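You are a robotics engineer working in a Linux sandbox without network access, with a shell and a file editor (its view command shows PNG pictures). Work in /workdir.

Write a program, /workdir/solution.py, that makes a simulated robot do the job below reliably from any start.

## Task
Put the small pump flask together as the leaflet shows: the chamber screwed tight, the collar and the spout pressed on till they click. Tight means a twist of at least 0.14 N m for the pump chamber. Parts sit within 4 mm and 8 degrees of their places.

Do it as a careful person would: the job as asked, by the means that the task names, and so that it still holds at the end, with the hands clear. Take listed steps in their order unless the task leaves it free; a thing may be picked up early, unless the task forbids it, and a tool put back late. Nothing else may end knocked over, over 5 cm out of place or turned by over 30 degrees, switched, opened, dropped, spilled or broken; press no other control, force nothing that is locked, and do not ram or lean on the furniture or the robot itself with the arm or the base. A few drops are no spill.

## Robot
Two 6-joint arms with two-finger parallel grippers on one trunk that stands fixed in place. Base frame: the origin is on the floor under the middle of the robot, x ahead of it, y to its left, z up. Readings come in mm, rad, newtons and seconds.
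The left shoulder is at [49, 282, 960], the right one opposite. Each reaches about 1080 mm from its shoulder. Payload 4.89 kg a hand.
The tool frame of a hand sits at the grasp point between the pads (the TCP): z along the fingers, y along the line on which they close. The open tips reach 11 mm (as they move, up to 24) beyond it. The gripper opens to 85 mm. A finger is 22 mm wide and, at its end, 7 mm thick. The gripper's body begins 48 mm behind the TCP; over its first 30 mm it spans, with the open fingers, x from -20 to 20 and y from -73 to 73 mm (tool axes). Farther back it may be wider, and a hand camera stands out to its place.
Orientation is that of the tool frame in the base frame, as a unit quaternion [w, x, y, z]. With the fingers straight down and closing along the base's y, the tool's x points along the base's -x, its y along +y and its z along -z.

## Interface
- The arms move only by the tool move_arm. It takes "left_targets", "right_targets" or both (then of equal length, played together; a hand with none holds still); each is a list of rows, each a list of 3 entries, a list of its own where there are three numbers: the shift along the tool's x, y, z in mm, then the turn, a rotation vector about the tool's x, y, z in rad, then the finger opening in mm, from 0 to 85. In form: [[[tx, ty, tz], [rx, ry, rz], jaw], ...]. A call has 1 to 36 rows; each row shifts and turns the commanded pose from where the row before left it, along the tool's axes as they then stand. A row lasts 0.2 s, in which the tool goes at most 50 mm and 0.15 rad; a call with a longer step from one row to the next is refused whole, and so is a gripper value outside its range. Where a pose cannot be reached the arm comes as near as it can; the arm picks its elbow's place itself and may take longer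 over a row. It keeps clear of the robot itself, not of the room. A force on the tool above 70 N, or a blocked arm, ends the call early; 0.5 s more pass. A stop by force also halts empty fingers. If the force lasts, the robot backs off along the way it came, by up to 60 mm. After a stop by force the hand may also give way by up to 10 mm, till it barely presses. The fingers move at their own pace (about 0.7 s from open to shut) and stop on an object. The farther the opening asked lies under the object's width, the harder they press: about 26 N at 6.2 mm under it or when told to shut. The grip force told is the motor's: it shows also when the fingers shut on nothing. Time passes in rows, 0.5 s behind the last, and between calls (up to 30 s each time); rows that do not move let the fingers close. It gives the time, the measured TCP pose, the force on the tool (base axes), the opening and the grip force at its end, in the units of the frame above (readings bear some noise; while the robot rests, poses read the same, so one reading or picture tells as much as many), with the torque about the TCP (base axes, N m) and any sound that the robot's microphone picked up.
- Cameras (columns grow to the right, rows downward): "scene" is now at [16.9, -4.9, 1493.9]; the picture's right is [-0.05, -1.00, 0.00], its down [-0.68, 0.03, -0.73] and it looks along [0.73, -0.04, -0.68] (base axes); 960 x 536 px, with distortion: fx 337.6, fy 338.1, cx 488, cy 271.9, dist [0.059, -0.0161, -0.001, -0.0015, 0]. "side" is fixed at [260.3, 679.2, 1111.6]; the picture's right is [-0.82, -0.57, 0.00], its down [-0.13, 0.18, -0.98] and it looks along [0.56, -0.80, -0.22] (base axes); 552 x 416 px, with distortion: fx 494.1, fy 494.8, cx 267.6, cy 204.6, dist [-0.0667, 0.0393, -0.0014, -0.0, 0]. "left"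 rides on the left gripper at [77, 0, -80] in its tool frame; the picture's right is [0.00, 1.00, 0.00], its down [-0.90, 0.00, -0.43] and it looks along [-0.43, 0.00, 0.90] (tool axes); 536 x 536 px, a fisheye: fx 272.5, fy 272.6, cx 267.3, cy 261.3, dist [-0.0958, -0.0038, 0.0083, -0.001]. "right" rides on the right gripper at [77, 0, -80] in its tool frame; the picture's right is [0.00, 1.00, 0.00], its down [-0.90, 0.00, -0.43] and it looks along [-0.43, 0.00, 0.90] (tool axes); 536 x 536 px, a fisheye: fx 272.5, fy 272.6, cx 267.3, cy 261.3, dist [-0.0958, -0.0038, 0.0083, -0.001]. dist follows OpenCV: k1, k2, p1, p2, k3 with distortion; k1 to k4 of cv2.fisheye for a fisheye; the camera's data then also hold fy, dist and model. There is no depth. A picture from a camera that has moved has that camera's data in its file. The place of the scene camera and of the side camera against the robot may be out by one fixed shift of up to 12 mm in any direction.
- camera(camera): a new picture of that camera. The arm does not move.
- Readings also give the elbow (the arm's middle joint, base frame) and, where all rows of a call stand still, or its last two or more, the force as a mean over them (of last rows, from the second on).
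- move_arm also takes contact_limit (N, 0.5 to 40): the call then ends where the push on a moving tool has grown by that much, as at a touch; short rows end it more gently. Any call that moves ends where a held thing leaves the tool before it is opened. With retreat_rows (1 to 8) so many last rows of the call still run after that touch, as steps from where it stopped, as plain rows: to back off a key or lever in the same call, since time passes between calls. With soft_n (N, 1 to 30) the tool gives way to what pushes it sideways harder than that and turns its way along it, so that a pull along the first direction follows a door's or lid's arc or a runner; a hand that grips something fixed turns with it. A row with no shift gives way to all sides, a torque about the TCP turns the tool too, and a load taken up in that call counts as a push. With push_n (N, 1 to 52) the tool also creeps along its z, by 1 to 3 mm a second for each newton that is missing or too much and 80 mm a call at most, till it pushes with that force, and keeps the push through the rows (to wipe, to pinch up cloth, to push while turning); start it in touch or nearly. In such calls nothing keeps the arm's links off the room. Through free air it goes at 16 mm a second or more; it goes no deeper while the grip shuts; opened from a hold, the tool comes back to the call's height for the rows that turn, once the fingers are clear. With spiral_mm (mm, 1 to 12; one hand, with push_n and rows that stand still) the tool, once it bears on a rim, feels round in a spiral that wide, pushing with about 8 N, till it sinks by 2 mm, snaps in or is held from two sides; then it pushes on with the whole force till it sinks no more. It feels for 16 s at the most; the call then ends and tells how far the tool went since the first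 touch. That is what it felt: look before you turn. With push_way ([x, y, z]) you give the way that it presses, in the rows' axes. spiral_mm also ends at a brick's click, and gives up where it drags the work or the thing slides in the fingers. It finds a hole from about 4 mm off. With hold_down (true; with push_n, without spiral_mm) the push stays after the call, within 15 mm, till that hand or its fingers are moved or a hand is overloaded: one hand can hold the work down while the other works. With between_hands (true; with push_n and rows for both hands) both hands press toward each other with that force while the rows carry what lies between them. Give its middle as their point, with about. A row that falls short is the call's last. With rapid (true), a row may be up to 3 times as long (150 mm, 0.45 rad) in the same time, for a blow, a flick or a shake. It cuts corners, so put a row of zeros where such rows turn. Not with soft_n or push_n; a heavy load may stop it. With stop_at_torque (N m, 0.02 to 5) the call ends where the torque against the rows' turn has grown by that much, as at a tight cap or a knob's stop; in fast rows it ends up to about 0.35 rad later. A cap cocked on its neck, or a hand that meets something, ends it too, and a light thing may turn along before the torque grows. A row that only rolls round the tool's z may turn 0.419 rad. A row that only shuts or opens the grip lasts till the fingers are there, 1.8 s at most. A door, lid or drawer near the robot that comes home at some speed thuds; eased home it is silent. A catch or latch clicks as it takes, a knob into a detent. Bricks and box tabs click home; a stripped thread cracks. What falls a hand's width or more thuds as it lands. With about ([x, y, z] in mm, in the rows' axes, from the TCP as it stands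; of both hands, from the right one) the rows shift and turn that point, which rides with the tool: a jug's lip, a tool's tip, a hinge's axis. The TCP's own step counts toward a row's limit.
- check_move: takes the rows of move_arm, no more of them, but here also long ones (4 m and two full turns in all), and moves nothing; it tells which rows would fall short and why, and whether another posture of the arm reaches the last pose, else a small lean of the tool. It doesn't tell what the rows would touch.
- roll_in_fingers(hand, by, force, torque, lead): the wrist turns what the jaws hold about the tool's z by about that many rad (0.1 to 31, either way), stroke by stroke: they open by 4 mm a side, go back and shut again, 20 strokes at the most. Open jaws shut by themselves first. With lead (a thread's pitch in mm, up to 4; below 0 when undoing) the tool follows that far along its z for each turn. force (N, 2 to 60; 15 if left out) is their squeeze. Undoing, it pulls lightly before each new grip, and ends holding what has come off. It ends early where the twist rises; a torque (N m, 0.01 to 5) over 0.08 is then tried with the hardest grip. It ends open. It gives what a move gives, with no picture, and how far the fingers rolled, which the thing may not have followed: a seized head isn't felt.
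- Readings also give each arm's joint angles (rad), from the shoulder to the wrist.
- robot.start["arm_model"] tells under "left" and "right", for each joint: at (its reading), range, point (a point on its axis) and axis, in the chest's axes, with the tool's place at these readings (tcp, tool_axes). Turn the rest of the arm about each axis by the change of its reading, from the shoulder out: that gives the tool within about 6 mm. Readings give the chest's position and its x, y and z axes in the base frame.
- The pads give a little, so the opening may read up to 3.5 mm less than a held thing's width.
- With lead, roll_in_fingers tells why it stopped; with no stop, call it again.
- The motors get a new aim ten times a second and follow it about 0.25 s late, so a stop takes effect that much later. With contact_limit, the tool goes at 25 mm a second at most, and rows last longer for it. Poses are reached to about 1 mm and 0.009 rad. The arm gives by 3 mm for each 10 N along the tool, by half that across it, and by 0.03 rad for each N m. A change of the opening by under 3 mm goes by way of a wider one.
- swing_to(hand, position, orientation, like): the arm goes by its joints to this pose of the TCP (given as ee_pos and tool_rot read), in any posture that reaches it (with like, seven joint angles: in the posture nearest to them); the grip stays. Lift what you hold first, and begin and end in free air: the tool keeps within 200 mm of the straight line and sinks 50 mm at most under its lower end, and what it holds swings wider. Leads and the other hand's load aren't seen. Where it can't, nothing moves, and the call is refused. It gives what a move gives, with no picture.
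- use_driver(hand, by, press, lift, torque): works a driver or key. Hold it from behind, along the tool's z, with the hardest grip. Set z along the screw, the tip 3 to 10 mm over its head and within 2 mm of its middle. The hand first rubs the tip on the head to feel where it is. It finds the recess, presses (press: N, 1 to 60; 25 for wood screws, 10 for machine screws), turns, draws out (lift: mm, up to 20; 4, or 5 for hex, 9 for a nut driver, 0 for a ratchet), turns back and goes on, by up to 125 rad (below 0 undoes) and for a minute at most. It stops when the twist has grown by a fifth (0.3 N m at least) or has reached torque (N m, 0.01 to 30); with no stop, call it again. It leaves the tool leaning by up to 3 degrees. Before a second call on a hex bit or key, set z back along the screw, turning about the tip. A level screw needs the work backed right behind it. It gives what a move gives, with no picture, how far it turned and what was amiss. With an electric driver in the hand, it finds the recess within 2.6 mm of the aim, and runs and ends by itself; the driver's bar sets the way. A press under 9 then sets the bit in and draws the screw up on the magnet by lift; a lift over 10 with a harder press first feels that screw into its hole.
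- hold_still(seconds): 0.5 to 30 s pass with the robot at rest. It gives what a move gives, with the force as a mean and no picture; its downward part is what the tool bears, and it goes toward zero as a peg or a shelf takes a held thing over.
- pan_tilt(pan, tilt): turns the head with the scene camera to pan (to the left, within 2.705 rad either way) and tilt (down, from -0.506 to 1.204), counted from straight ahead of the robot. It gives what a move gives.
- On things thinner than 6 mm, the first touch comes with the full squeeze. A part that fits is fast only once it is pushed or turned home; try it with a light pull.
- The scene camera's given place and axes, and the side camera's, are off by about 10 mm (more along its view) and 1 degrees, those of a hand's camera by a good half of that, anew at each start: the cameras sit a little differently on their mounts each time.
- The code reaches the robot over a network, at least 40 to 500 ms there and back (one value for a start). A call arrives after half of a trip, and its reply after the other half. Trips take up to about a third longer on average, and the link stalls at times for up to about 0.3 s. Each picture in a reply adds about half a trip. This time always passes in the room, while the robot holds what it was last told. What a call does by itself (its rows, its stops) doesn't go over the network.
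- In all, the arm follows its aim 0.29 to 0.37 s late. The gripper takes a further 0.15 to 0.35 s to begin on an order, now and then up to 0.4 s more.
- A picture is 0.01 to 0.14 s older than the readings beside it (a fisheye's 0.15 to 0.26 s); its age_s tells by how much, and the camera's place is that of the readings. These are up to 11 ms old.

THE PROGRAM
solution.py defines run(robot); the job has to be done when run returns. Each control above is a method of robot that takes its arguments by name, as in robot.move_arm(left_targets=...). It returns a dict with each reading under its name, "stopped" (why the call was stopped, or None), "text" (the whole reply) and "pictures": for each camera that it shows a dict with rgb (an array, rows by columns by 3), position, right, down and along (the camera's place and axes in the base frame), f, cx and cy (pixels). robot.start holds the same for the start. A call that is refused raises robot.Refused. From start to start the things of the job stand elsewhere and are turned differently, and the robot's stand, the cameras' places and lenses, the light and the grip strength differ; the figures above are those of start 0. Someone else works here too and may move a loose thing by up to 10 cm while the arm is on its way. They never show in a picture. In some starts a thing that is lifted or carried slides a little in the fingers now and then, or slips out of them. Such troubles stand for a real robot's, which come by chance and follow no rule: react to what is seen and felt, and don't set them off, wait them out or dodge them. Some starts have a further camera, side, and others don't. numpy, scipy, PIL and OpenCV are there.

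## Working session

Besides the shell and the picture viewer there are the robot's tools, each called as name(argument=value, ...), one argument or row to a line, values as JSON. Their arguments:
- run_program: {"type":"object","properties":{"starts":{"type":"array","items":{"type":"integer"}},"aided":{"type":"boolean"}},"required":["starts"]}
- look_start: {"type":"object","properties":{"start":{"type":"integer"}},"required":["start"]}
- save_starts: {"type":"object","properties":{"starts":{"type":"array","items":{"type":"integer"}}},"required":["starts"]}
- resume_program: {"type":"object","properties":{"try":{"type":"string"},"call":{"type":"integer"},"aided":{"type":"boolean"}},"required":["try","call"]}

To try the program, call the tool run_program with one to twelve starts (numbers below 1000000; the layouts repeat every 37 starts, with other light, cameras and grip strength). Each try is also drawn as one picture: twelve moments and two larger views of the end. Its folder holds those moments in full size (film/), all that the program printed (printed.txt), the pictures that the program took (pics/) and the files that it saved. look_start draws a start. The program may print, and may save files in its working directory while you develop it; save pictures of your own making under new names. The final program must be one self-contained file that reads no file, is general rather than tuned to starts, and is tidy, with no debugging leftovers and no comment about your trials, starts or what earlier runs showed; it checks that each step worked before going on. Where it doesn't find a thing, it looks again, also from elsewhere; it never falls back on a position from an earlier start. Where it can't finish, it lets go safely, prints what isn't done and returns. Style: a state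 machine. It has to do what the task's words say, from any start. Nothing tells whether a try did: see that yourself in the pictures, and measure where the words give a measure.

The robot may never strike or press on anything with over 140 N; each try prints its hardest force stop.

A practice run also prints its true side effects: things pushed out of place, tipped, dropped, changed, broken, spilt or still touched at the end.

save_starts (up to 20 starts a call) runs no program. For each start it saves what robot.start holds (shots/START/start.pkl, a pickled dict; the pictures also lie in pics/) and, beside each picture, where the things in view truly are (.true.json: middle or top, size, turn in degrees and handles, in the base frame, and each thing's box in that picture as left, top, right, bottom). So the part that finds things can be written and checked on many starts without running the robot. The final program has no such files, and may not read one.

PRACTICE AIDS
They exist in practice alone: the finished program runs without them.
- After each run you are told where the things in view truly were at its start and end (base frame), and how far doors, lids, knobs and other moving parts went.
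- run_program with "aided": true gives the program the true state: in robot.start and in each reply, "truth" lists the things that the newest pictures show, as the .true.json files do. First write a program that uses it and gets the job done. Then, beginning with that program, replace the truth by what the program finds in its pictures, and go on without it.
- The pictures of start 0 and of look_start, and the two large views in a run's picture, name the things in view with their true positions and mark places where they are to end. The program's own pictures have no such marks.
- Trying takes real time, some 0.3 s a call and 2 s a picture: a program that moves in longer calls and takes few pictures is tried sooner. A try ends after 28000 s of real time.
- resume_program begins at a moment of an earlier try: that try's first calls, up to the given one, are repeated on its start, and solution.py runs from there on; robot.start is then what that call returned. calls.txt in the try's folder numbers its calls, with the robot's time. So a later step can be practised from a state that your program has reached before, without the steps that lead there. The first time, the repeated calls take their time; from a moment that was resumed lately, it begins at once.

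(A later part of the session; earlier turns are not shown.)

resume_program(
  try="032_start185",
  call=357,
  aided=true,
)

```text
start 185: the program ran to its end; ended at 1179 s after 127 calls; force stops 0; side effects: none; picture: runs/033_start185/film.png
truly, at the start (base frame, mm): small pump flask middle [844.0, -4.0, 817.0], turned -101.0 degrees; neck gasket middle [710.0, 123.0, 747.0], turned -116.0 degrees; short siphon middle [855.0, 241.0, 827.0], turned -97.0 degrees; air valve middle [774.0, 205.0, 756.0], turned -95.0 degrees; pump spring middle [679.0, -138.0, 757.0], turned -105.0 degrees; pump bellows middle [796.0, -146.0, 760.0], turned -105.0 degrees; red plunger middle [719.0, -222.0, 752.0], turned -112.0 degrees; pump chamber middle [866.0, 147.0, 764.0], turned -83.0 degrees; top collar middle [906.0, -231.0, 751.0], turned -118.0 degrees; flask spout middle [716.0, -47.0, 751.0], turned -168.0 degrees; wooden valve holder middle [774.0, 205.0, 748.0], turned -95.0 degrees; wooden siphon holder middle [855.0, 241.0, 770.0], turned -97.0 degrees
truly, at the end (base frame, mm): small pump flask middle [842.0, -5.0, 817.0], turned -104.0 degrees; neck gasket middle [847.0, 12.0, 891.0], turned -122.0 degrees; short siphon middle [847.0, 12.0, 843.0], turned -104.0 degrees; air valve middle [847.0, 13.0, 916.0], turned -104.0 degrees; pump spring middle [847.0, 12.0, 924.0], turned -100.0 degrees; pump bellows middle [847.0, 13.0, 926.0], turned -95.0 degrees; red plunger middle [847.0, 13.0, 954.0], turned -98.0 degrees; pump chamber middle [847.0, 13.0, 907.0], turned 98.0 degrees; top collar middle [847.0, 13.0, 943.0], turned -101.0 degrees; flask spout middle [785.0, 29.0, 891.0], turned -106.0 degrees; new seal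 middle [780.0, 440.0, 744.0], turned 180.0 degrees; wooden valve holder middle [774.0, 205.0, 748.0], turned -95.0 degrees; black thumb nut middle [745.0, 530.0, 747.0], turned 180.0 degrees; wooden siphon holder middle [855.0, 241.0, 770.0], turned -97.0 degrees; brass ring nut middle [920.0, 380.0, 746.0], turned 180.0 degrees
The flask is together.
```

```bash
cd /workdir && grep -v '^  #' runs/033_start185/log.txt | cut -c1-200 | head -120
```

```text
== approach spout @357
   plan right [726.5   5.8 768.7] y11 p20 cost 176 goal [ 703.5 -123.7  750.5] y11 [ 0.2 -1.   0. ]
   -> flask err [ 0.1 -0.1  0. ] y-0 spout err [-26.9 -12.8  12.5] y91 tilt 90 cpu 0
== descend spout @361
   -> flask err [ 0.1 -0.1  0. ] y-0 spout err [-26.9 -12.8  12.5] y91 tilt 90 cpu 0
== grasp spout @363
   -> flask err [ 0.1 -0.1  0. ] y-0 spout err [-31.1 -14.7  12.1] y99 tilt 90 cpu 0
== carry spout @369
   -> flask err [ 0.1 -0.1  0. ] y-0 spout err [-31.1 -14.7  12.1] y99 tilt 90 cpu 0
== set_down spout @369
   -> flask err [ 0.1 -0.1  0. ] y-0 cpu 0
NOTE spout: it slipped out of the fingers
== recover spout @372
== examine spout @374
     seek spout 0.20 [ 687.6 -108.6  740. ] y-111 
     seek spout 0.39 [ 661.9 -143.1  750.5] y71 axis [ 0.9 -0.3  0. ]
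     seek spout 0.27 [ 684.3 -150.4  750.5] y70 axis [-0.9  0.3  0. ]
     seek spout 0.21 [ 686.5 -108.3  762. ] y-104 axis [-0.  0. -1.]
   -> flask err [ 0.1 -0.1  0. ] y-0 spout err [  1.2 -23.1  12.5] y91 tilt 90 TRUE [680.0, -127.0, 750.0] tilt 90 cpu 8
== approach spout @388
   plan right [ 670.9 -150.6  768.7] y71 p20 cost 172 goal [ 703.5 -153.7  750.5] y11 [ 0.2 -1.   0. ]
   -> flask err [ 0.1 -0.1  0. ] y-0 spout err [  1.2 -23.1  12.5] y91 tilt 90 cpu 0
== descend spout @391
   -> flask err [ 0.1 -0.1  0. ] y-0 spout err [  1.2 -23.1  12.5] y91 tilt 90 cpu 0
== grasp spout @393
   -> flask err [ 0.1 -0.1  0. ] y-0 spout err [  1.1 -24.2  12.3] y91 tilt 90 cpu 0
== carry spout @399
   -> flask err [ 0.1 -0.1  0. ] y-0 spout err [  1.1 -24.2  12.3] y91 tilt 90 cpu 0
== set_down spout @399
   -> flask err [ 0.1 -0.1  0. ] y-0 spout err [-21.7 -11.   12.5] y93 tilt 90 cpu 0
== examine spout @406
     seek spout 0.16 [ 699.1 -188.6  740. ] y18 
     seek spout 0.22 [ 695.8 -162.3  750.5] y14 axis [ 0.2 -1.   0. ]
     seek spout 0.26 [ 746.5 -148.2  750.5] y-173 axis [ 0.1 -1.   0. ]
     seek spout 0.19 [ 751.4 -159.7  762. ] y-169 axis [-0.  0. -1.]
   -> flask err [ 0.1 -0.1  0. ] y-0 spout err [21.4 -5.5 12.5] y-91 tilt 90 TRUE [728.0, -163.0, 750.0] tilt 90 cpu 9
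== approach spout @421
   plan right [ 729.8 -175.8  762.1] y-83 p-55 cost 55 goal [ 705.5 -164.5  740. ] y-113 [ 0. -0.  1.]
   -> flask err [ 0.1 -0.1  0. ] y-0 spout err [21.4 -5.5 12.5] y-91 tilt 90 cpu 0
== descend spout @424
   -> flask err [ 0.1 -0.1  0. ] y-0 spout err [21.4 -5.5 12.5] y-91 tilt 90 cpu 0
== grasp spout @426
   -> flask err [ 0.1 -0.1  0. ] y-0 spout err [20.8 -6.  11.8] y-91 tilt 90 cpu 0
== carry spout @432
   -> flask err [ 0.1 -0.1  0. ] y-0 spout err [20.8 -6.  11.8] y-91 tilt 90 cpu 0
== set_down spout @432
   -> flask err [ 0.1 -0.1  0. ] y-0 spout err [16.8 37.2  0. ] y-179 cpu 0
== examine spout @439
     seek spout 0.48 [ 687.8 -201.6  740. ] y66 
     seek spout 0.26 [ 676.9 -197.6  750.5] y67 axis [ 0.9 -0.4  0. ]
     seek spout 0.22 [ 699.3 -204.9  750.5] y68 axis [-0.9  0.4  0. ]
     seek spout 0.37 [ 688.4 -201.2  762. ] y67 axis [ 0. -0. -1.]
   -> flask err [ 0.1 -0.1  0. ] y-0 spout err [-0.8  0.2  0. ] y-0 TRUE [697.0, -183.0, 751.0] tilt 0 cpu 7
== approach spout @454
   plan right [ 692.3 -191.7  771.7] y-114 p20 cost 50
     seek spout 0.47 [ 687.9 -201.6  740. ] y66 
   -> flask err [ 0.1 -0.1  0. ] y-0 spout err [-0.7  0.1  0. ] y0 cpu 1
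== descend spout @458
     seek spout 0.51 [ 689.  -200.7  740. ] y67 
   -> flask err [ 0.1 -0.1  0. ] y-0 spout err [0.3 1.1 0. ] y1 cpu 1
== grasp spout @461
   -> flask err [ 0.1 -0.1  0. ] y-0 spout err [ 1.4 -0.   0.3] y2 cpu 0
== carry spout @467
     seek flask 0.39 [847.5  13.7 740. ] y165 
   -> flask err [-0.3 -0.2  0. ] y-0 spout err [-0.4  1.7  0.2] y2 cpu 1
== aim spout @471
     seek flask 0.45 [848.3  13.4 740. ] y165 
   -> flask err [ 0.6 -0.5  0. ] y-0 spout err [-0.1  1.3  1.6] y1 tilt 2 cpu 1
== insert spout @476
== release spout @479
== check spout @481
     seek flask 0.39 [846.8  12.6 740. ] y165 
     seek spout 0.31 [803.7  23.1 880. ] y165 
   -> flask err [ 0.3 -0.4  0. ] y-1 TRUE [-41.8  10.4 140. ] 0 flask yaw -104.0 cpu 0
== finish  @482
NOTE The flask is together.
```

View /workdir/runs/033_start185/film.png

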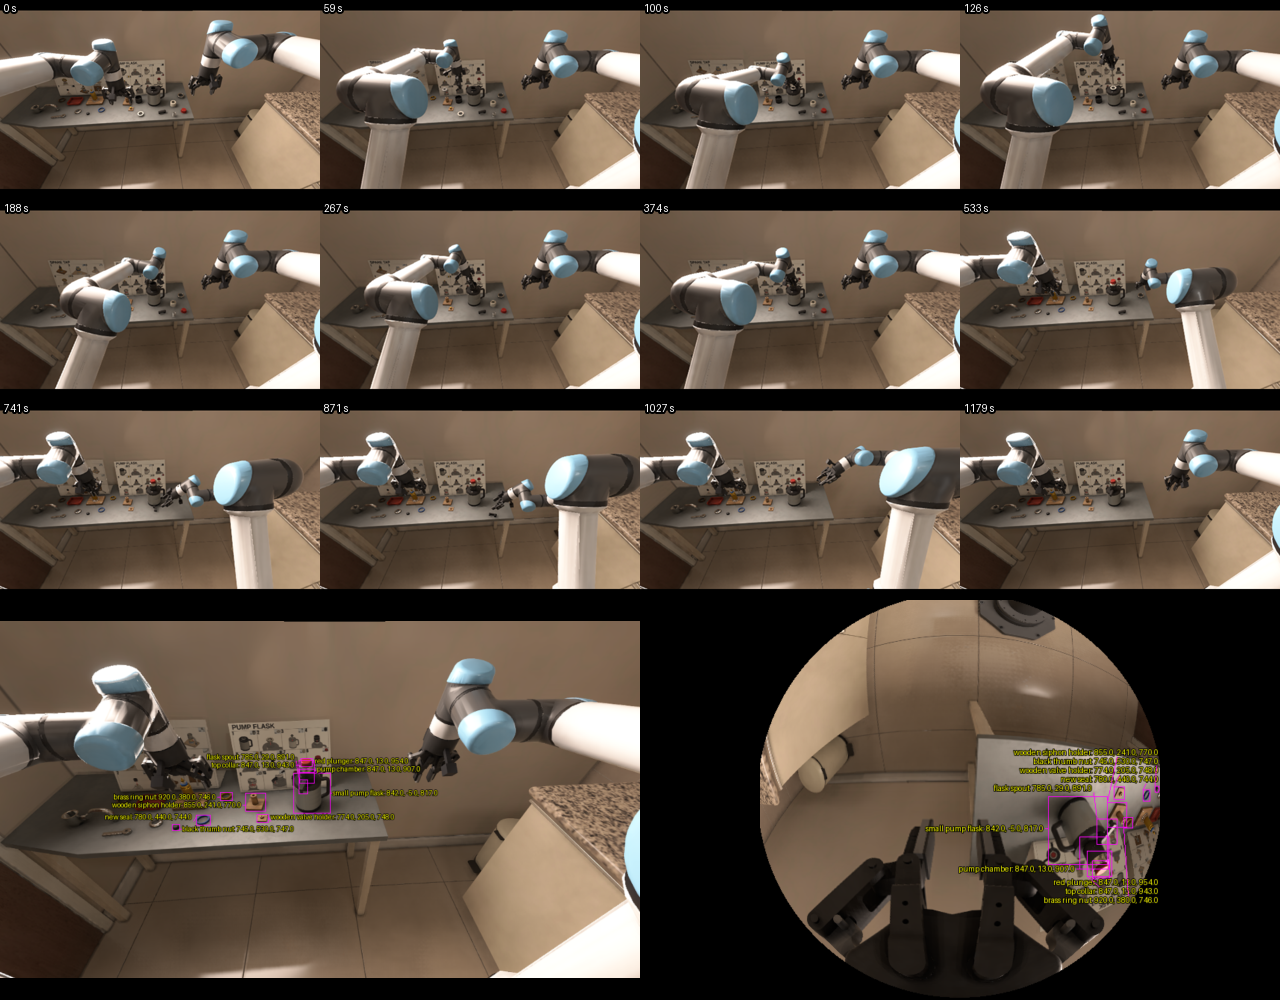

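```bash
cd /workdir && sed -n 1,32p runs/033_start185/log.txt | cut -c1-200; grep NOTE runs/032_start185/log.txt | head -5
```

```text
== approach spout @357
  #358 [785] l 6r  [771.2, 14.3, 1025.0] y20 p45 F [1.  0.2 0.5] Tz 0.02 w 85.1  
  #359 [789] l 15r  [599.7, 328.1, 1057.3] y0 p10 F [-0.9  0.3 -0.2] Tz -0.01 w 85.1  
   plan right [726.5   5.8 768.7] y11 p20 cost 176 goal [ 703.5 -123.7  750.5] y11 [ 0.2 -1.   0. ]
  #361 [792] r 14r  [727.2, 7.1, 1022.5] y11 p20 F [0.4 0.4 0.2] Tz 0.03 w 36.0  
   -> flask err [ 0.1 -0.1  0. ] y-0 spout err [-26.9 -12.8  12.5] y91 tilt 90 cpu 0
== descend spout @361
  #362 [800] r 36r contact [726.7, 6.0, 843.4] y11 p20 F [-0.2 -0.9  0.2] Tz -0.01 w 36.0  
  #363 [802] r 6r contact [726.4, 6.0, 823.6] y11 p20 F [0.1 0.3 0. ] Tz -0.02 w 36.0  
   -> flask err [ 0.1 -0.1  0. ] y-0 spout err [-26.9 -12.8  12.5] y91 tilt 90 cpu 0
== grasp spout @363
  #364 [804] r 7r contact [726.2, 6.2, 798.6] y10 p20 F [ 0.3 -0.   0. ] Tz 0.01 w 36.0  
  #365 [808] r 12r contact [726.4, 5.7, 768.7] y11 p20 F [-0.1 -0.1 -0. ] Tz -0.01 w 36.0  
  #366 [809] r 3r  [726.3, 5.7, 769.0] y11 p20 F [-0.   0.   0.4] Tz 0.0 w 22.0  
  #367 pic 001_spout_grasp
  #368 [812] r 7r  [726.5, 4.3, 783.5] y11 p20 F [-0.1 -0.3 -0.4] Tz -0.03 w 22.0  
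  #369 [814] r 5r  [726.9, 5.1, 828.6] y11 p20 F [ 0.  -0.6  0.2] Tz -0.01 w 22.0  
   -> flask err [ 0.1 -0.1  0. ] y-0 spout err [-31.1 -14.7  12.1] y99 tilt 90 cpu 0
== carry spout @369
   -> flask err [ 0.1 -0.1  0. ] y-0 spout err [-31.1 -14.7  12.1] y99 tilt 90 cpu 0
== set_down spout @369
  #370 [816] r 10r  [726.2, 2.9, 1024.6] y11 p20 F [-0.8  0.2  0.4] Tz -0.01 w 22.0  
  #371 [818] r 7r  [700.2, -135.1, 1022.0] y9 p21 F [-0.1 -0.8 -0.2] Tz -0.01 w 22.0  
  #372 [821] r 36r contact [702.1, -134.9, 978.9] y9 p21 F [-0.8 -0.3 -0.2] Tz -0.01 w 0.0 the held thing left the tool; the comman {'heard': 'thud'}
   -> flask err [ 0.1 -0.1  0. ] y-0 cpu 0
NOTE spout: it slipped out of the fingers
== recover spout @372
  #373 [823] r 3r  [702.5, -134.9, 978.5] y9 p21 F [0.1 0.  0.1] Tz -0.02 w 9.8  
  #374 [827] r 15r contact [703.1, -134.1, 1023.3] y9 p21 F [-0.4 -0.6 -0.7] Tz 0.02 w 9.8  
== examine spout @374
  #375 [830] r 11r  [701.9, -134.6, 1024.3] y-26 p45 F [-0.1 -0.1 -0.1] Tz 0.01 w 84.9  
  #376 [838] r 36r contact [701.9, -135.1, 846.3] y-26 p45 F [0.8 0.8 0.1] Tz 0.03 w 84.9  
NOTE [533] MOVED collar [906.0, -231.0, 751.0] -118.0 -> [964.0, -202.0, 751.0] -119.0 0
NOTE collar: the collar is not where it was
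NOTE [622] MOVED plunger [847.0, 12.0, 954.0] -99.0 -> [847.0, 12.0, 957.0] -99.0 7
NOTE [627] MOVED plunger [847.0, 12.0, 957.0] -99.0 -> [848.0, 14.0, 954.0] -100.0 0
NOTE spout: it slipped out of the fingers
```

```bash
cd /workdir && cat src/b_shapes.py src/c_see.py
```

```text
# --------------------------------------------------------------------------------------
# Shapes, each about the middle of its foot

@dataclass
class Shape:
    tubes: list = field(default_factory=list)   # inner radius, outer radius, bottom, top, x
    rims: list = field(default_factory=list)    # radius, height, x: circles that show as edges
    boxes: list = field(default_factory=list)   # two opposite corners
    rods: list = field(default_factory=list)    # two ends and a radius
    tint: tuple = None                          # weights of red, green and blue that bring it out

    @property
    def height(self):
        return max(tube[3] for tube in self.tubes)

    @property
    def radius(self):
        return max(tube[1] for tube in self.tubes)

    @property
    def core(self):
        """The part of the shape that looks the same however it is turned."""
        return Shape(*([ring for ring in rings if ring[-1] == 0] for rings in (self.tubes, self.rims)))

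    @property
    def is_round(self):
        return not (self.boxes or self.rods)

    def topped(self, other, height):
        """This shape with a round one on its axis."""
        return replace(self, rims=self.rims + [(radius, z + height, x) for radius, z, x in other.rims],
                       tubes=self.tubes + [(inner, outer, bottom + height, top + height, x)
                                           for inner, outer, bottom, top, x in other.tubes])

    def hides(self, points, eye):
        """Which of the points this shape covers, seen from the eye (all in its own axes)."""
        ray = eye - points + 1e-9
        hidden = np.zeros(len(points), bool)
        for inner, outer, bottom, top, x in self.tubes:
            start, flat = points[:, :2] - (x, 0), ray[:, :2]
            ends = (np.array([[bottom + 0.6], [top - 0.6]]) - points[:, 2]) / ray[:, 2]
            first, last = np.clip(ends.min(0), 0, 1), np.clip(ends.max(0), 0, 1)
            closest = np.clip(-(start * flat).sum(1) / (flat * flat).sum(1), first, last)
            near, *far = (np.linalg.norm(start + t[:, None] * flat, axis=1) for t in (closest, first, last))
            hidden |= (last > first) & (near < outer - 0.6) & (np.maximum(*far) > inner + 0.6 * (inner > 0))
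        for low, high in self.boxes:
            one, other = (np.add(low, 0.6) - points) / ray, (np.add(high, -0.6) - points) / ray
            hidden |= np.minimum(one, other).max(1).clip(0) < np.maximum(one, other).min(1).clip(None, 1)
        return hidden

    def outline(self, eye, spacing):
        """Points on the edges that the eye sees, and the edges' directions there."""
        points, along, lines = [np.zeros((0, 3))], [np.zeros((0, 3))], []
        for radius, height, x in self.rims:
            count = max(12, int(2 * math.pi * radius / spacing))
            angle = np.arange(count) * 2 * math.pi / count
            cos, sin, zero = np.cos(angle), np.sin(angle), np.zeros(count)
            points.append(np.stack([x + radius * cos, radius * sin, zero + height], 1))
            along.append(np.stack([-sin, cos, zero], 1))
        for _, outer, bottom, top, x in self.tubes:
            distance = math.hypot(eye[0] - x, eye[1])
            for side in (-1, 1) if distance > 1.5 * outer and top - bottom > 6 else ():
                angle = math.atan2(eye[1], eye[0] - x) + side * math.acos(outer / distance)
                at = (x + outer * math.cos(angle), outer * math.sin(angle))
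                lines.append(((*at, bottom), (*at, top)))
        for (x0, y0, z0), (x1, y1, z1) in self.boxes:
            lines += [((x, y, z), (x + 9, y, z)) for x in (x0 + 3, x1 - 9) for y in (y0, y1) for z in (z0, z1)]
            lines += [((x1, y0, z), (x1, y1, z)) for z in (z0, z1)] + [((x1, y, z0), (x1, y, z1)) for y in (y0, y1)]
        for start, end, radius in self.rods:
            across = np.cross(end - start, eye - start)
            lines += [(start + side * across, end + side * across) for side in
                      np.array([-radius, radius]) / np.linalg.norm(across)]
        for start, end in lines:
            step = np.subtract(end, start)
            length = np.linalg.norm(step)
            share = (np.arange(math.ceil(length / spacing)) + 0.5) / math.ceil(length / spacing)
            points.append(start + share[:, None] * step)
            along.append(np.tile(step / length, (len(share), 1)))
        points, along = np.vstack(points), np.vstack(along)
        ray = eye - points
        crosswise = np.linalg.norm(np.cross(ray, along), axis=1) / np.linalg.norm(ray, axis=1)
        keep = ~self.hides(points, eye) & (crosswise > 0.35)
        return points[keep], along[keep]


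def round_shape(tubes, rims, tint=None):
    return Shape([(*tube, 0) for tube in tubes], [(*rim, 0) for rim in rims], tint=tint)


def flask_shape():
    """The flask with its peg toward x and its handle 115 degrees further round."""
    shape = round_shape([(0, 55.2, 0, 121), (0, 55.8, 121, 134), (0, 52, 134, 140), (19, 24.5, 140, 154)],
                        [(55.9, 1.9), (54.6, 16.7), (54.7, 120.2), (52, 139.9), (24.7, 154), (18.8, 153.5)])
    shape.tubes.append((0, 4.5, 140, 151, PEG_RADIUS))
    shape.rims += [(3.5, 151.7, PEG_RADIUS), (4.5, 141, PEG_RADIUS)]
    bends = [radius * heading(115) + height * UP for radius, height in ((56, 126), (88, 123), (88, 43), (56, 30))]
    shape.rods = [(start, end, 6.5) for start, end in zip(bends, bends[1:])]
    return shape


SHAPES = {
    "flask": flask_shape(),
    "gasket": round_shape([(15, 18.6, 1, 10), (15, 23.8, 10, 14)],
                          [(23.8, 14), (14.9, 13.7), (23.6, 10.6), (18.6, 1.4)]),
    "siphon": round_shape([(0, 3.5, 0, 128), (0, 21, 128, 132), (3, 8, 132, 146)],
                          [(20.8, 132.1), (20.5, 127.8), (7.8, 146.3), (3.1, 146.3), (7.9, 132.7)]),
    "chamber": round_shape([(25.5, 29, 0, 49), (8.5, 26, 20, 23)],
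                           [(28.9, 49), (25.3, 48.7), (29.1, 1.2), (8.5, 22.7)]),
    "valve": round_shape([(0, 2.4, 0, 9.5), (0, 6.8, 9.5, 19)], [(6.7, 18.6), (6.5, 9.2)], tint=(-2, 5, -3)),
    "spring": round_shape([(11.8, 11.8, 2, 34)], [(10.8, 34), (11.8, 2.8)]),
    "bellows": round_shape([(14, 22.2, 36, 40), (14, 24, 3, 36)], [(22, 40.2), (13.9, 40), (24.5, 3)]),
    "plunger": round_shape([(0, 23.8, 4, 7.5), (0, 20, 7.5, 22)],
                           [(17.8, 24.2), (23.7, 7.4), (23.8, 4), (19.8, 7)], tint=(1.5, -3, 1.5)),
    "collar": round_shape([(20.6, 29, 18, 22), (26, 29, 0, 18)], [(28.8, 22.1), (20.3, 21.5), (29, 0.7)]),
    "spout": Shape([(0, 10.5, 1, 21, 0), (0, 6.3, 1, 13, 44)], [(10, 22, 0), (10.5, 1.5, 0), (6.3, 1.5, 44)],
                   [((4, -9, 13), (50.7, 9, 21.2))]),
    "siphon holder": round_shape([(0, 48, 0, 14), (0, 11, 14, 60)], []),
    "valve holder": round_shape([(0, 27, 0, 16)], []),
}

# For parts with much the same outline either way up: the seams and inner rims that tell their ends apart.
END_MARKS = {"chamber": round_shape([], [(29, height) for height in range(16, 21)]),
             "collar": round_shape([], [(20.3, 21.5), (25.6, 0.3)])}


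@dataclass
class Thing:
    """A shape at a place; its axes are the columns of a matrix."""
    shape: Shape
    place: np.ndarray
    axes: np.ndarray = field(default_factory=lambda: np.eye(3))

    def own(self, points):
        return (points - self.place) @ self.axes

    def hides(self, points, eye):
        return self.shape.hides(self.own(points), self.own(eye))

    def outline(self, eye, spacing):
        points, along = self.shape.outline(self.own(eye), spacing)
        return self.place + points @ self.axes.T, along @ self.axes.T

    def moved(self, shift, turn=(0, 0, 0), pivot=None):
        pivot, rotation = self.place if pivot is None else pivot, turned(turn)
        return Thing(self.shape, pivot + shift + rotation @ (self.place - pivot), rotation @ self.axes)

    def carried(self, place, axes):
        """The same thing, where its own place and axes were given in a frame with these."""
        return Thing(self.shape, place + axes @ self.place, axes @ self.axes)

    @property
    def yaw(self):
        return bearing(self.axes[:, 0])

    @property
    def is_upright(self):
        return self.axes[2, 2] > 0.95

    @property
    def spins(self):
        """Whether it looks the same however it is turned on the table."""
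        return self.shape.is_round and abs(self.axes[2, 2]) > 0.95

    @property
    def heart(self):
        """The middle of its widest part."""
        _, _, bottom, top, _ = max(self.shape.tubes, key=lambda tube: tube[1])
        return self.place + (bottom + top) / 2 * self.axes[:, 2]

    @property
    def end_for_end(self):
        return self.moved(0, 180 * self.axes[:, 0], self.place + self.shape.height / 2 * self.axes[:, 2])

    def lying(self, spot):
        """The same thing, moved to rest on the table with its heart over a spot."""
        lean = math.hypot(*self.axes[2, :2])
        ends = [(radius, z, x) for _, radius, *heights, x in self.shape.tubes for z in heights] + self.shape.rims
        lowest = 0.0 if self.is_upright else min(self.axes[2] @ (x, 0, z) - lean * radius for radius, z, x in ends)
        return self.moved((*(spot - self.heart)[:2], TABLE_Z - lowest - self.place[2]))

    def differs(self, other, distance=5, angle=10):
        """Whether the two are farther apart than this; a round thing may turn about its axis."""
        alike = (self.axes * other.axes).sum(0)[2 if self.shape.is_round else 0:]
        return np.linalg.norm(self.heart - other.heart) > distance or alike.min() < math.cos(math.radians(angle))

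    def reaches_into(self, other):
        """Whether its rims lie partly inside the body of another thing, which stands upright."""
        rims = np.vstack([(x, 0, z) + radius * HALO for radius, z, x in self.shape.rims])
        return gaps(self.place + rims @ self.axes.T, Thing(other.shape.core, other.place)).min() < -3

    def seen_from(self, place, axes):
        """The same thing in the frame of a tool that has this pose."""
        return self.carried(-place @ axes, axes.T)

    def tool_for(self, goal):
        """For a thing in a tool's frame: the tool's pose that brings it to the goal."""
        axes = goal.axes @ self.axes.T
        return goal.place - axes @ self.place, axes

    @cached_property
    def footprint(self):
        """Upright cylinders that hold the thing, as rows of x, y, radius and top."""
        lean = math.sqrt(max(0.0, 1 - self.axes[2, 2] ** 2))
        strands = [((x, 0, bottom), (x, 0, top), radius, lean * radius)
                   for _, radius, bottom, top, x in self.shape.tubes]
        strands += [((x0 + y, 0, z), (x1 - y, 0, z), y, lean * y) for (x0, _, _), (x1, y, z) in self.shape.boxes]
        strands += [(start, end, radius, radius) for start, end, radius in self.shape.rods]
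        rows = []
        for *ends, radius, rise in strands:
            start, end = self.place + np.array(ends) @ self.axes.T
            count = 2 + int(math.dist(start[:2], end[:2]) / 8)
            rows += [(x, y, radius, z + rise) for x, y, z in np.linspace(start, end, count)]
        return np.array(rows)

    @property
    def top(self):
        return self.footprint[:, 3].max()


@dataclass
class Leaflet:
    """The leaflet, by the middle of its foot. It leans back along its own x."""
    place: np.ndarray
    axes: np.ndarray
    HALF_WIDTH, SLOPE = 211.0, 0.33

    def gaps(self, points):
        """How far each point stays before or beside it."""
        back, aside, height = ((points - self.place) @ self.axes).T
        return np.maximum(self.SLOPE * height.clip(0) - back, np.abs(aside) - self.HALF_WIDTH)

    def outline(self):
        """Points on its foot and the lower part of its sides, and the edges' directions there."""
        corners = np.array([(self.SLOPE * height, side * self.HALF_WIDTH, height)
                            for side, height in ((-1, 160), (-1, 0), (1, 0), (1, 160))]) @ self.axes.T
        points = self.place + np.linspace(corners[:-1], corners[1:], 14).reshape(-1, 3)
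        return points, np.tile(np.diff(corners, axis=0), (14, 1)) / 100


def gripper_boxes(opening):
    """The gripper's body, links and fingers as boxes in the tool's axes."""
    inside, tip = opening / 2, tip_reach(opening)
    boxes = [((-21, -max(55, inside + 31), -78), (21, max(55, inside + 31), -46))]
    for x, width, front in ((11.5, 8.5, tip + 0.5), (11.5, 15, tip - 16), (16, 32, tip - 36)):
        boxes += [((-x, inside, -48), (x, inside + width, front)),
                  ((-x, -inside - width, -48), (x, -inside, front))]
    return boxes


@lru_cache
def hand_points(opening):
    """Points all over the gripper, its camera and the wrist, in the tool's axes."""
    knuckle = 63.5 + 10 * opening / WIDE_OPEN
    boxes = [*gripper_boxes(opening), ((-14, -knuckle, -98), (14, knuckle, -46)), ((20, -25, -105), (100, 25, -62))]
    wrist = [(37 + depth / 10) * HALO - depth * UP for depth in range(80, 340, 20)]
    return np.vstack([*(lattice(low, high, 5) for low, high in boxes), *wrist])


def lattice(low, high, count):
    return np.stack(np.meshgrid(*np.linspace(low, high, count).T), -1).reshape(-1, 3)


def gaps(points, thing):
    """How far each point stays from a thing when it comes straight down to where it is."""
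    x, y, radius, top = thing.footprint.T
    return np.maximum(np.hypot(points[:, :1] - x, points[:, 1:2] - y) - radius, points[:, 2:] - top).min(1)


def crowding(points, things):
    """A cost that grows as the points come within 15 mm of the things."""
    nearest = [gaps(points[points[:, 2] < thing.top + 15], thing).min(initial=15) for thing in things]
    return sum((15 - gap) ** 2 + 40 * max(4 - gap, 0) for gap in nearest)
# --------------------------------------------------------------------------------------
# Seeing

class View:
    """A picture of a hand camera. The mount says how the camera truly sits on the hand."""
    DIRECTIONS = 12

    def __init__(self, picture, tcp, opening, mount):
        self.lens = picture
        self.image = cv2.GaussianBlur(picture["rgb"].astype(np.float32), (0, 0), 0.7)
        stated = np.array([picture["right"], picture["down"], picture["along"]]).T
        self.tcp, self.tool_axes = np.array(tcp, float), Rotation.from_matrix(stated @ CAMERA_AXES.T).as_matrix()
        self.tints = {}
        self.set_mount(mount)
        self.free = self.free_pixels(opening)

    def free_pixels(self, opening):
        """The part of the fisheye's circle that the gripper does not cover."""
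        height, width = self.image.shape[:2]
        free = cv2.circle(np.zeros((height, width), np.uint8), (width // 2, height // 2), width // 2 - 12, 1, -1)
        for low, high in gripper_boxes(opening):
            pixels = self.project(self.tcp + lattice(low, high, 4) @ self.tool_axes.T)
            cv2.fillConvexPoly(free, cv2.convexHull(np.rint(pixels).astype(np.int32)), 0)
        return free

    def set_mount(self, mount):
        axes = self.tool_axes @ CAMERA_AXES
        self.eye = self.tcp + self.tool_axes @ CAMERA_ON_TOOL + axes @ mount[:3]
        self.axes = axes @ turned(mount[3:])

    def project(self, points):
        x, y, z = np.moveaxis((points - self.eye.astype(points.dtype)) @ self.axes.astype(points.dtype), -1, 0)
        radius = np.sqrt(x * x + y * y) + 1e-6
        angle = np.arctan2(radius, z)
        lens, square = self.lens, angle * angle
        k1, k2, k3, k4 = map(float, lens["dist"])
        scale = angle * (1 + square * (k1 + square * (k2 + square * (k3 + square * k4)))) / radius
        return np.stack([lens["cx"] + lens["f"] * scale * x, lens["cy"] + lens["fy"] * scale * y], -1)

    def pixel_index(self, points):
        """Where the points lie in the flattened picture."""
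        height, width = self.image.shape[:2]
        pixel = (self.project(points) + 0.5).astype(np.int32)
        return pixel[..., 1].clip(0, height - 1) * width + pixel[..., 0].clip(0, width - 1)

    def sees(self, points, others=()):
        seen = self.free.ravel()[self.pixel_index(points)] > 0
        for thing in others:
            seen &= ~thing.hides(points, self.eye)
        return seen

    def normals(self, points, along):
        step = self.project(points + 0.1 * along) - self.project(points)
        return step[:, ::-1] * (1, -1) / np.linalg.norm(step, axis=1, keepdims=True)

    def edges_of(self, thing, others=(), pixels=3.0):
        """The visible points on a thing's edges, and the edges' normals in the picture."""
        spacing = pixels * np.linalg.norm(thing.place - self.eye) / self.lens["f"]
        points, along = thing.outline(self.eye, spacing)
        seen = self.sees(points, others)
        return points[seen], self.normals(points[seen], along[seen])

    @cached_property
    def edge_maps(self):
        """For each direction of the normal, how clear an edge each pixel shows (0 to 1)."""
        tone = 100 * np.log(self.image + 25)
        across, down = (cv2.Sobel(tone, cv2.CV_32F, *order) / 8 for order in ((1, 0), (0, 1)))
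        xx, xy, yy = ((a * b).sum(2).ravel() for a, b in ((across, across), (across, down), (down, down)))
        turns = [heading(180 * k / self.DIRECTIONS).tolist() for k in range(self.DIRECTIONS)]
        steep = np.sqrt([np.abs(c * c * xx + 2 * c * s * xy + s * s * yy) for c, s, _ in turns])
        return (steep - 1.5 * np.roll(steep, self.DIRECTIONS // 2, 0)).clip(0) / (steep + 4)

    @cached_property
    def clutter(self):
        return cv2.blur(self.edge_maps.max(0).reshape(self.free.shape), (7, 7)).ravel()

    def without(self, things):
        """The same picture with the edges of these things wiped out."""
        kept = np.ones(self.free.shape, np.float32)
        for thing in things:
            points, _ = self.edges_of(thing, [other for other in things if other is not thing], 1.5)
            for pixel in np.rint(self.project(points)).astype(int).tolist():
                cv2.circle(kept, pixel, 3, 0, -1)
        view = copy.copy(self)
        view.edge_maps = self.edge_maps * kept.ravel()
        vars(view).pop("clutter", None)
        return view

    def match(self, points, normals, tint=None):
        """For each point, how clearly an edge with that normal passes through it, plus its tint."""
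        index = self.pixel_index(points)
        direction = np.rint(np.arctan2(normals[:, 1], normals[:, 0]) * self.DIRECTIONS / math.pi).astype(int)
        merit = self.edge_maps[direction % self.DIRECTIONS, index]
        return merit + self.tinted(tint)[index].clip(0, 0.4) if tint else merit

    def tinted(self, tint):
        if tint not in self.tints:
            self.tints[tint] = (self.image @ np.float32(tint) / (self.image.sum(2) + 40)).ravel()
        return self.tints[tint]

    def tinted_near(self, tint, places, radius):
        """How clearly a tint shows close round each place (0 to 1)."""
        return (8 * self.tinted(tint)[self.pixel_index(places[:, None] + radius * HALO[::3])].mean(1)).clip(0, 1)

    def wood_round(self, places):
        """How clearly each place lies in the middle of a wooden stand (0 to 1)."""
        inside, outside = (np.median(self.tinted(WOOD_TINT)[self.pixel_index(places[:, None] + radius * HALO)], axis=1)
                           for radius in (22, 55))
        return (10 * (inside - outside)).clip(0, 1)

    def nearest_edges(self, points, normals, reach):
        """Where each point's edge lies along its normal, in pixels, and how clear it is (0 to 1)."""
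        pixels = self.project(points)
        offsets = np.arange(-reach - 1, reach + 1.01, 0.5)
        across = (pixels[:, None] + offsets[:, None] * normals[:, None]).astype(np.float32)
        line = cv2.remap(self.image, across[..., 0], across[..., 1], cv2.INTER_CUBIC)
        steep = np.linalg.norm(line[:, 2:] - line[:, :-2], axis=2)
        before, here, after = steep[:, :-2], steep[:, 1:-1], steep[:, 2:]
        merit = here * (here >= before) * (here > after) * np.exp(-(offsets[2:-2] / reach) ** 2)
        best = np.arange(len(points)), merit.argmax(1)
        bend = np.minimum(before[best] - 2 * here[best] + after[best], -1e-6)
        offset = offsets[2:-2][best[1]] + np.clip(0.25 * (before[best] - after[best]) / bend, -0.5, 0.5)
        floor = 0.06 * (line.mean((1, 2)) + 25)
        return (pixels * normals).sum(1) + offset, (merit[best] > 0) * here[best] / (here[best] + floor)


def adjust(scene, start, spread, reaches=(3.0, 2.0, 1.5)):
    """Changes some numbers till the edges of a scene lie on those of the pictures.

    scene(numbers) gives (view, thing, things in front) for every sighting. The spread says how
    far each number may lie from zero. Returns the numbers and the share of edges that agree.
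    """
    numbers, spread = np.array(start, float), np.array(spread, float)
    agreement = 0.0
    for reach in reaches:
        targets = []
        for view, thing, others in scene(numbers):
            points, normals = view.edges_of(thing, others)
            found = view.nearest_edges(points, normals, reach) if len(points) else (np.zeros(0), np.zeros(0))
            targets.append((thing.own(points), normals, *found))
        clarity = np.concatenate([target[3] for target in targets])
        if len(clarity) < 12:
            return numbers, 0.0

        def misses(trial):
            return np.concatenate([(view.project(thing.place + points @ thing.axes.T) * normals).sum(1) - edge
                                   for (view, thing, _), (points, normals, edge, _) in zip(scene(trial), targets)])

        miss = misses(numbers)
        slope = np.array([misses(numbers + 0.01 * unit) - miss for unit in np.eye(len(numbers))]).T / 0.01
        change = np.zeros(len(numbers))
        for _ in range(6):
            weight = clarity ** 2 / (1 + ((miss + slope @ change) / (0.35 * reach)) ** 2) ** 2
            change = -np.linalg.solve(slope.T @ (weight[:, None] * slope) + np.diag(spread ** -2),
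                                      slope.T @ (weight * miss) + numbers * spread ** -2)
        numbers = numbers + change
        agreement = np.mean(clarity * np.exp(-(miss + slope @ change) ** 2))
    scene(numbers)
    return numbers, agreement
```

```bash
cd /workdir && cat src/d_find.py
```

```text
def sweep(view, thing, shifts, others=(), tile=80.0):
    """How well the picture shows the thing after each of many shifts; nan where it can't tell.

    Its edges count for it, and clutter round about counts against it. A coloured thing has to show
    its colour, and the pale siphon counts double over its stand.
    """
    shape = thing.shape
    tops = thing.place + shape.height * thing.axes[:, 2] + shifts
    tiles = np.floor((shifts - shifts.min(0)) / tile) @ (1e4, 1e2, 1)
    seen = np.linalg.norm(tops - view.eye, axis=1) < 450
    if tiles.any():
        seen &= view.sees(tops, others)
    ring = shape.height / 2 * thing.axes[:, 2] + (shape.radius + 16) * HALO
    scores = np.full(len(shifts), np.nan)
    for number in np.unique(tiles[seen]):
        chosen = seen & (tiles == number)
        sample = thing.moved(shifts[chosen].mean(0))
        rest = np.float32(thing.place + shifts[chosen] - sample.place)[:, None]
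        points, along = sample.outline(view.eye, max(2.5, shape.radius / 4))
        free = view.sees(points, others)
        if free.sum() > 0.35 * len(free):
            points, along = points[free], along[free]
            on, off = (view.clutter[view.pixel_index(np.float32(spots) + rest)]
                       for spots in (points[::3], sample.place + ring))
            edges = view.match(np.float32(points) + rest, view.normals(points, along), shape.tint)
            scores[chosen] = edges.mean(1) + on.mean(1) / 4 - np.median(off, axis=1) / 2
    if shape.tint:
        scores[seen] *= view.tinted_near(shape.tint, thing.heart + shifts[seen], shape.radius / 2).clip(0.4)
    if shape is SHAPES["siphon"] and thing.is_upright and thing.place[2] < TABLE_Z + 20:
        scores[seen] *= 1 + view.wood_round(thing.place + shifts[seen])
    return scores


def consensus(scores):
    """The mean over the views that can tell, lowered where those are few."""
    scores = np.array(scores)
    return np.nansum(scores, 0) / (np.isfinite(scores).sum(0) + len(scores) / 8)


def grid(x_range, y_range, step):
    x, y = np.meshgrid(np.arange(*x_range, step), np.arange(*y_range, step), indexing="ij")
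    return np.stack([x, y, np.zeros_like(x)], -1)


def around(place, reach, step):
    return grid((place[0] - reach, place[0] + reach), (place[1] - reach, place[1] + reach), step)


def standing(name):
    """A thing as it stands on the table or in its holder, at the origin's x and y."""
    return Thing(SHAPES[name], UP * (TABLE_Z + HOLDER_LIFT.get(name, 0)))


def fallen(name):
    """A part in each of the ways in which it can lie on the table."""
    return [Thing(SHAPES[name], UP, turned(turn)).lying(UP) for turn in FALLEN_TURNS[name]]


def refined(views, thing, others=()):
    """A thing after the small shift and turn on the level that suit its edges best."""
    def placed(numbers):
        return thing.moved((*numbers[:2], 0), (0, 0, numbers[2]), thing.heart)

    return placed(adjust(lambda numbers: [(view, placed(numbers), others) for view in views],
                         np.zeros(3), (5, 5, 1e-3 if thing.spins else 10))[0])


def best_turn(views, thing, others):
    """Turns a thing about its upright axis to where what sticks out from it shows best."""
    shape, core = thing.shape, Thing(thing.shape.core, thing.place)
    rings = ([ring for ring in rings if ring[-1] != 0] for rings in (shape.tubes, shape.rims))
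    limbs = Thing(Shape(*rings, shape.boxes, shape.rods), thing.place, thing.axes)

    def score(turn):
        turned_limbs = limbs.moved(0, (0, 0, turn))
        merits = np.concatenate([view.match(*view.edges_of(turned_limbs, [core, *others])) for view in views])
        return merits.sum() / (len(merits) + 20) + 0.06 * math.exp(-(turn / 15) ** 2)

    return thing.moved(0, (0, 0, max(range(-180, 180, 3), key=score)))


def search(views, thing, places, others=()):
    """Which of the places suits a thing best; returns it there and its score.

    Where two suit about as well, the place that it has now is preferred.
    """
    shifts = places.reshape(-1, 3) - thing.heart * (1, 1, 0)
    if not (thing.is_upright or thing.spins):
        return search_lying(views, thing, shifts, others)
    core = thing if thing.shape.is_round else Thing(thing.shape.core, thing.place)
    scores = consensus([sweep(view, core, shifts, others) for view in views])
    merits = scores * (1 + 0.3 * np.exp(-(shifts ** 2).sum(1) / 9))
    if core is thing:
        return refined(views, thing.moved(shifts[merits.argmax()]), others), scores[merits.argmax()]
    finds, least = [(thing, 0.0)], max((0.5 if thing.shape.boxes else 0.8) * merits.max(), 0.05)
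    while merits.max() > least and len(finds) < 8:
        shift = shifts[merits.argmax()]
        merits[np.linalg.norm(shifts - shift, axis=1) < 10] = 0
        found = refined(views, best_turn(views, thing.moved(shift), others), others)
        finds.append((found, score_of(views, found, others)))
    return max(finds, key=lambda find: find[1])


def search_lying(views, thing, shifts, others):
    """The best of the shifts and of all turns for a thing that lies on its side, and its score."""
    def ranked(thing, shifts, turns):
        poses = [thing.moved(0, (0, 0, turn), thing.heart) for turn in turns]
        scores = [consensus([sweep(view, pose, shifts, others) for view in views]) for pose in poses]
        order = np.argsort([-score.max() for score in scores])
        return [poses[number].moved(shifts[scores[number].argmax()]) for number in order]

    nudges = around((0, 0), 4.5, 1.5).reshape(-1, 3)
    finds = [refined(views, ranked(rough, nudges, range(-12, 13, 3))[0], others)
             for rough in ranked(thing, shifts, range(0, 360, 4 if thing.shape.height > 100 else 20))[:4]]
    finds = [(found, 0.0 if any(map(found.reaches_into, others)) else score_of(views, found, others))
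             for found in finds]
    return max(finds, key=lambda find: find[1] * (1 if find[0].differs(thing) else 1.1))


def best_of(views, poses, places, others):
    """Searches for a thing in each of its poses; the first is preferred where two suit about as well."""
    finds = [search(views, pose, places, others) for pose in poses]
    finds = [(found, score and score_of(views, found, others)) for found, score in finds]
    return max(finds, key=lambda find: find[1] * (1.1 if find is finds[0] else 1))


def score_of(views, thing, others=()):
    return consensus([sweep(view, thing, np.zeros((1, 3)), others) for view in views])[0]


def right_way_round(views, thing, marks):
    """A part as it is or end for end, whichever shows its marks more clearly on the side that faces the eye."""
    def merits(view, pose):
        points, normals = view.edges_of(replace(pose, shape=marks), [pose])
        outward, ray = pose.own(points) * (1, 1, 0), pose.own(view.eye) - pose.own(points)
        facing = (outward * ray).sum(1) > 0.2 * np.linalg.norm(outward, axis=1) * np.linalg.norm(ray, axis=1)
        return view.match(points, normals)[facing]

    return max(thing, thing.end_for_end,
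               key=lambda pose: np.hstack([0, *(merits(view, pose) for view in views)]).mean())


def clear_of(places, radius, things):
    """Those of the places where a thing of this radius has room to stand."""
    places = places.reshape(-1, 3)
    for thing in things:
        for x, y, other_radius, _ in np.unique(thing.footprint * (1, 1, 1, 0), axis=0):
            places = places[np.hypot(places[:, 0] - x, places[:, 1] - y) > other_radius + min(radius, 20) - 6]
    return places


def lumps(views, shape, places, others, leaflet, count):
    """Those places of a 4 mm grid where something of about this size stands out most from the table."""
    spots, maps = places.reshape(-1, 3) + (TABLE_Z + 8) * UP, []
    for view in views:
        pixels = view.pixel_index(spots)
        seen = view.sees(spots, others) & (np.linalg.norm(spots - view.eye, axis=1) < 450)
        seen = cv2.erode(seen.reshape(places.shape[:2]).astype(np.uint8), None).ravel()
        odd = view.clutter[pixels] + (view.tinted(shape.tint)[pixels].clip(0, 1) if shape.tint else 0)
        maps.append(np.where(seen, odd, np.nan))
    odd = consensus(maps) * on_open_table(spots, leaflet, 12)
    odd = cv2.GaussianBlur(odd.reshape(places.shape[:2]), (0, 0), shape.radius / 5, borderType=cv2.BORDER_CONSTANT)
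    found = []
    for _ in range(count):
        found.append(spots[odd.argmax()] * (1, 1, 0))
        odd[np.linalg.norm(places - found[-1], axis=2) < 35] = 0
    return found


def on_open_table(places, leaflet, margin):
    """Which of the places are within reach, and this far from the table's edges and the leaflet."""
    (near, far), (right, left), (x, y, _) = WITHIN_REACH_X, TABLE_Y, places.T
    return np.min([x - near, far - x, y - right, left - 8 - y, leaflet.gaps(places)], 0) > margin


def find_leaflet(views):
    shifts, finds = np.float32(grid((-70, 80), (-130, 130), 2.5).reshape(-1, 1, 3)), []
    for yaw in range(-12, 13):
        leaflet = Leaflet(np.array([970, 110, TABLE_Z]), spin(yaw))
        points, along = leaflet.outline()
        scores = sum(view.match(np.float32(points) + shifts, view.normals(points, along)).mean(1) for view in views)
        finds.append((replace(leaflet, place=leaflet.place + shifts[scores.argmax(), 0]), scores.max()))
    return max(finds, key=lambda find: find[1])[0]


def fit_held(view, thing, pinch, others):
    """Where a held thing is now: as it was, slid a little or, if that suits far better, swung about the pads' line."""
    hinge, shape = view.tool_axes[:, 1], thing.shape
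    slides = np.arange(-10.0, 5.1)[:, None] * UP
    swings, skews = (range(-24, 25, 3), [0]) if shape.is_round else (range(-66, 25, 3), range(-5, 6))

    def likeliest(swings):
        poses = [thing.moved(0, swing * hinge + skew * UP, pinch) for swing in swings for skew in skews]
        scores = np.nan_to_num([sweep(view, pose, slides, others) for pose in poses])
        pose, slide = np.unravel_index(scores.argmax(), scores.shape)
        return poses[pose].moved(slides[slide])

    def fitted(pose, trust, swing=1e-3):
        def placed(numbers):
            return pose.moved(numbers[:3], numbers[3] * hinge + numbers[4] * UP, pinch)

        numbers, agreement = adjust(lambda numbers: [(view, placed(numbers), others)], np.zeros(5),
                                    (0.3, 0.3, 1.5, swing, 1e-3 if shape.is_round else 2))
        return placed(numbers), trust * agreement

    fits = [fitted(thing, 1.0), fitted(likeliest([0]), 0.97)]
    if shape.radius > 8:
        fits.append(fitted(likeliest(swings), 0.78, swing=1))
    return max(fits, key=lambda fit: fit[1])[0]


def track_plain_parts(views):
    """Finds the plainest parts in views whose mounts are not known yet.

    Returns, for each part, where each view on its own puts it.
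    """
    places = grid(TABLE_X, TABLE_Y, 3.0)
    shifts, size = places.reshape(-1, 3), places.shape[:2]
    disc = cv2.getStructuringElement(cv2.MORPH_ELLIPSE, (11, 11))
    maps = {name: [sweep(view, standing(name), shifts).reshape(size) for view in views] for name in PLAIN_PARTS}
    totals = {name: consensus([scores * 0 + cv2.dilate(np.nan_to_num(scores), disc) for scores in maps[name]])
              for name in PLAIN_PARTS}
    tracks = {}
    while totals:
        name = max(totals, key=lambda name: totals[name].max())
        away = np.linalg.norm(places - shifts[totals.pop(name).argmax()], axis=2)
        totals = {other: total * (away > 40) for other, total in totals.items()}
        near = [np.nan_to_num(scores) * (away < 30) for scores in maps[name]]
        tracks[name] = {view: refined([view], standing(name).moved(shifts[scores.argmax()]))
                        for view, scores in zip(views, near) if scores.max() > 0.25}
    return tracks


def rough_mount(views, tracks):
    """The mount with which one camera's views come nearest to agreeing on the tracked parts."""
    bundles = []
    for track in tracks.values():
        tops = {view: track[view].place + UP * track[view].shape.height for view in views if view in track}
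        bundles.append([(view, view.axes.T @ (top - view.eye), top[2]) for view, top in tops.items()])

    def scatter(mount):
        misses = [mount / MOUNT_SPREAD]
        for view in views:
            view.set_mount(mount)
        for bundle in bundles:
            rays = [(view.eye, view.axes @ ray, height) for view, ray, height in bundle]
            spots = [(eye + ray * (height - eye[2]) / ray[2])[:2] for eye, ray, height in rays]
            misses += [one - other for i, one in enumerate(spots) for other in spots[:i]]
        return np.concatenate(misses)

    mount = least_squares(scatter, np.zeros(6), loss="soft_l1").x
    mount = least_squares(scatter, mount, loss="cauchy").x
    scatter(mount)
    return mount


def fine_mount(views, things, mount):
    """The mount with which one camera's views agree on the things' edges, and how well they do."""
    things = {name: Thing(thing.shape.core, thing.place) for name, thing in things.items()}
    in_front = {name: [things["flask"]] if name != "flask" and "flask" in things else [] for name in things}
    sightings = [(view, name) for view in views for name, thing in things.items()
                 if np.linalg.norm(thing.place - view.eye) < 400
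                 and search([view], thing, around(thing.place, 6, 2), in_front[name])[1] > LEAST_SCORE[name]]
    names = sorted({name for _, name in sightings})
    if len(sightings) < 8:
        return mount, 0.0

    def scene(numbers):
        for view in views:
            view.set_mount(numbers[:6])
        shifts = dict(zip(names, numbers[6:].reshape(-1, 2)))
        now = {name: things[name].moved((*shift, 0)) for name, shift in shifts.items()}
        return [(view, now[name], in_front[name]) for view, name in sightings]

    numbers, agreement = adjust(scene, [*mount, *[0, 0] * len(names)], [*MOUNT_SPREAD, *[5, 5] * len(names)],
                                (4.0, 3.0, 2.0, 1.5, 1.5))
    return numbers[:6], agreement
```

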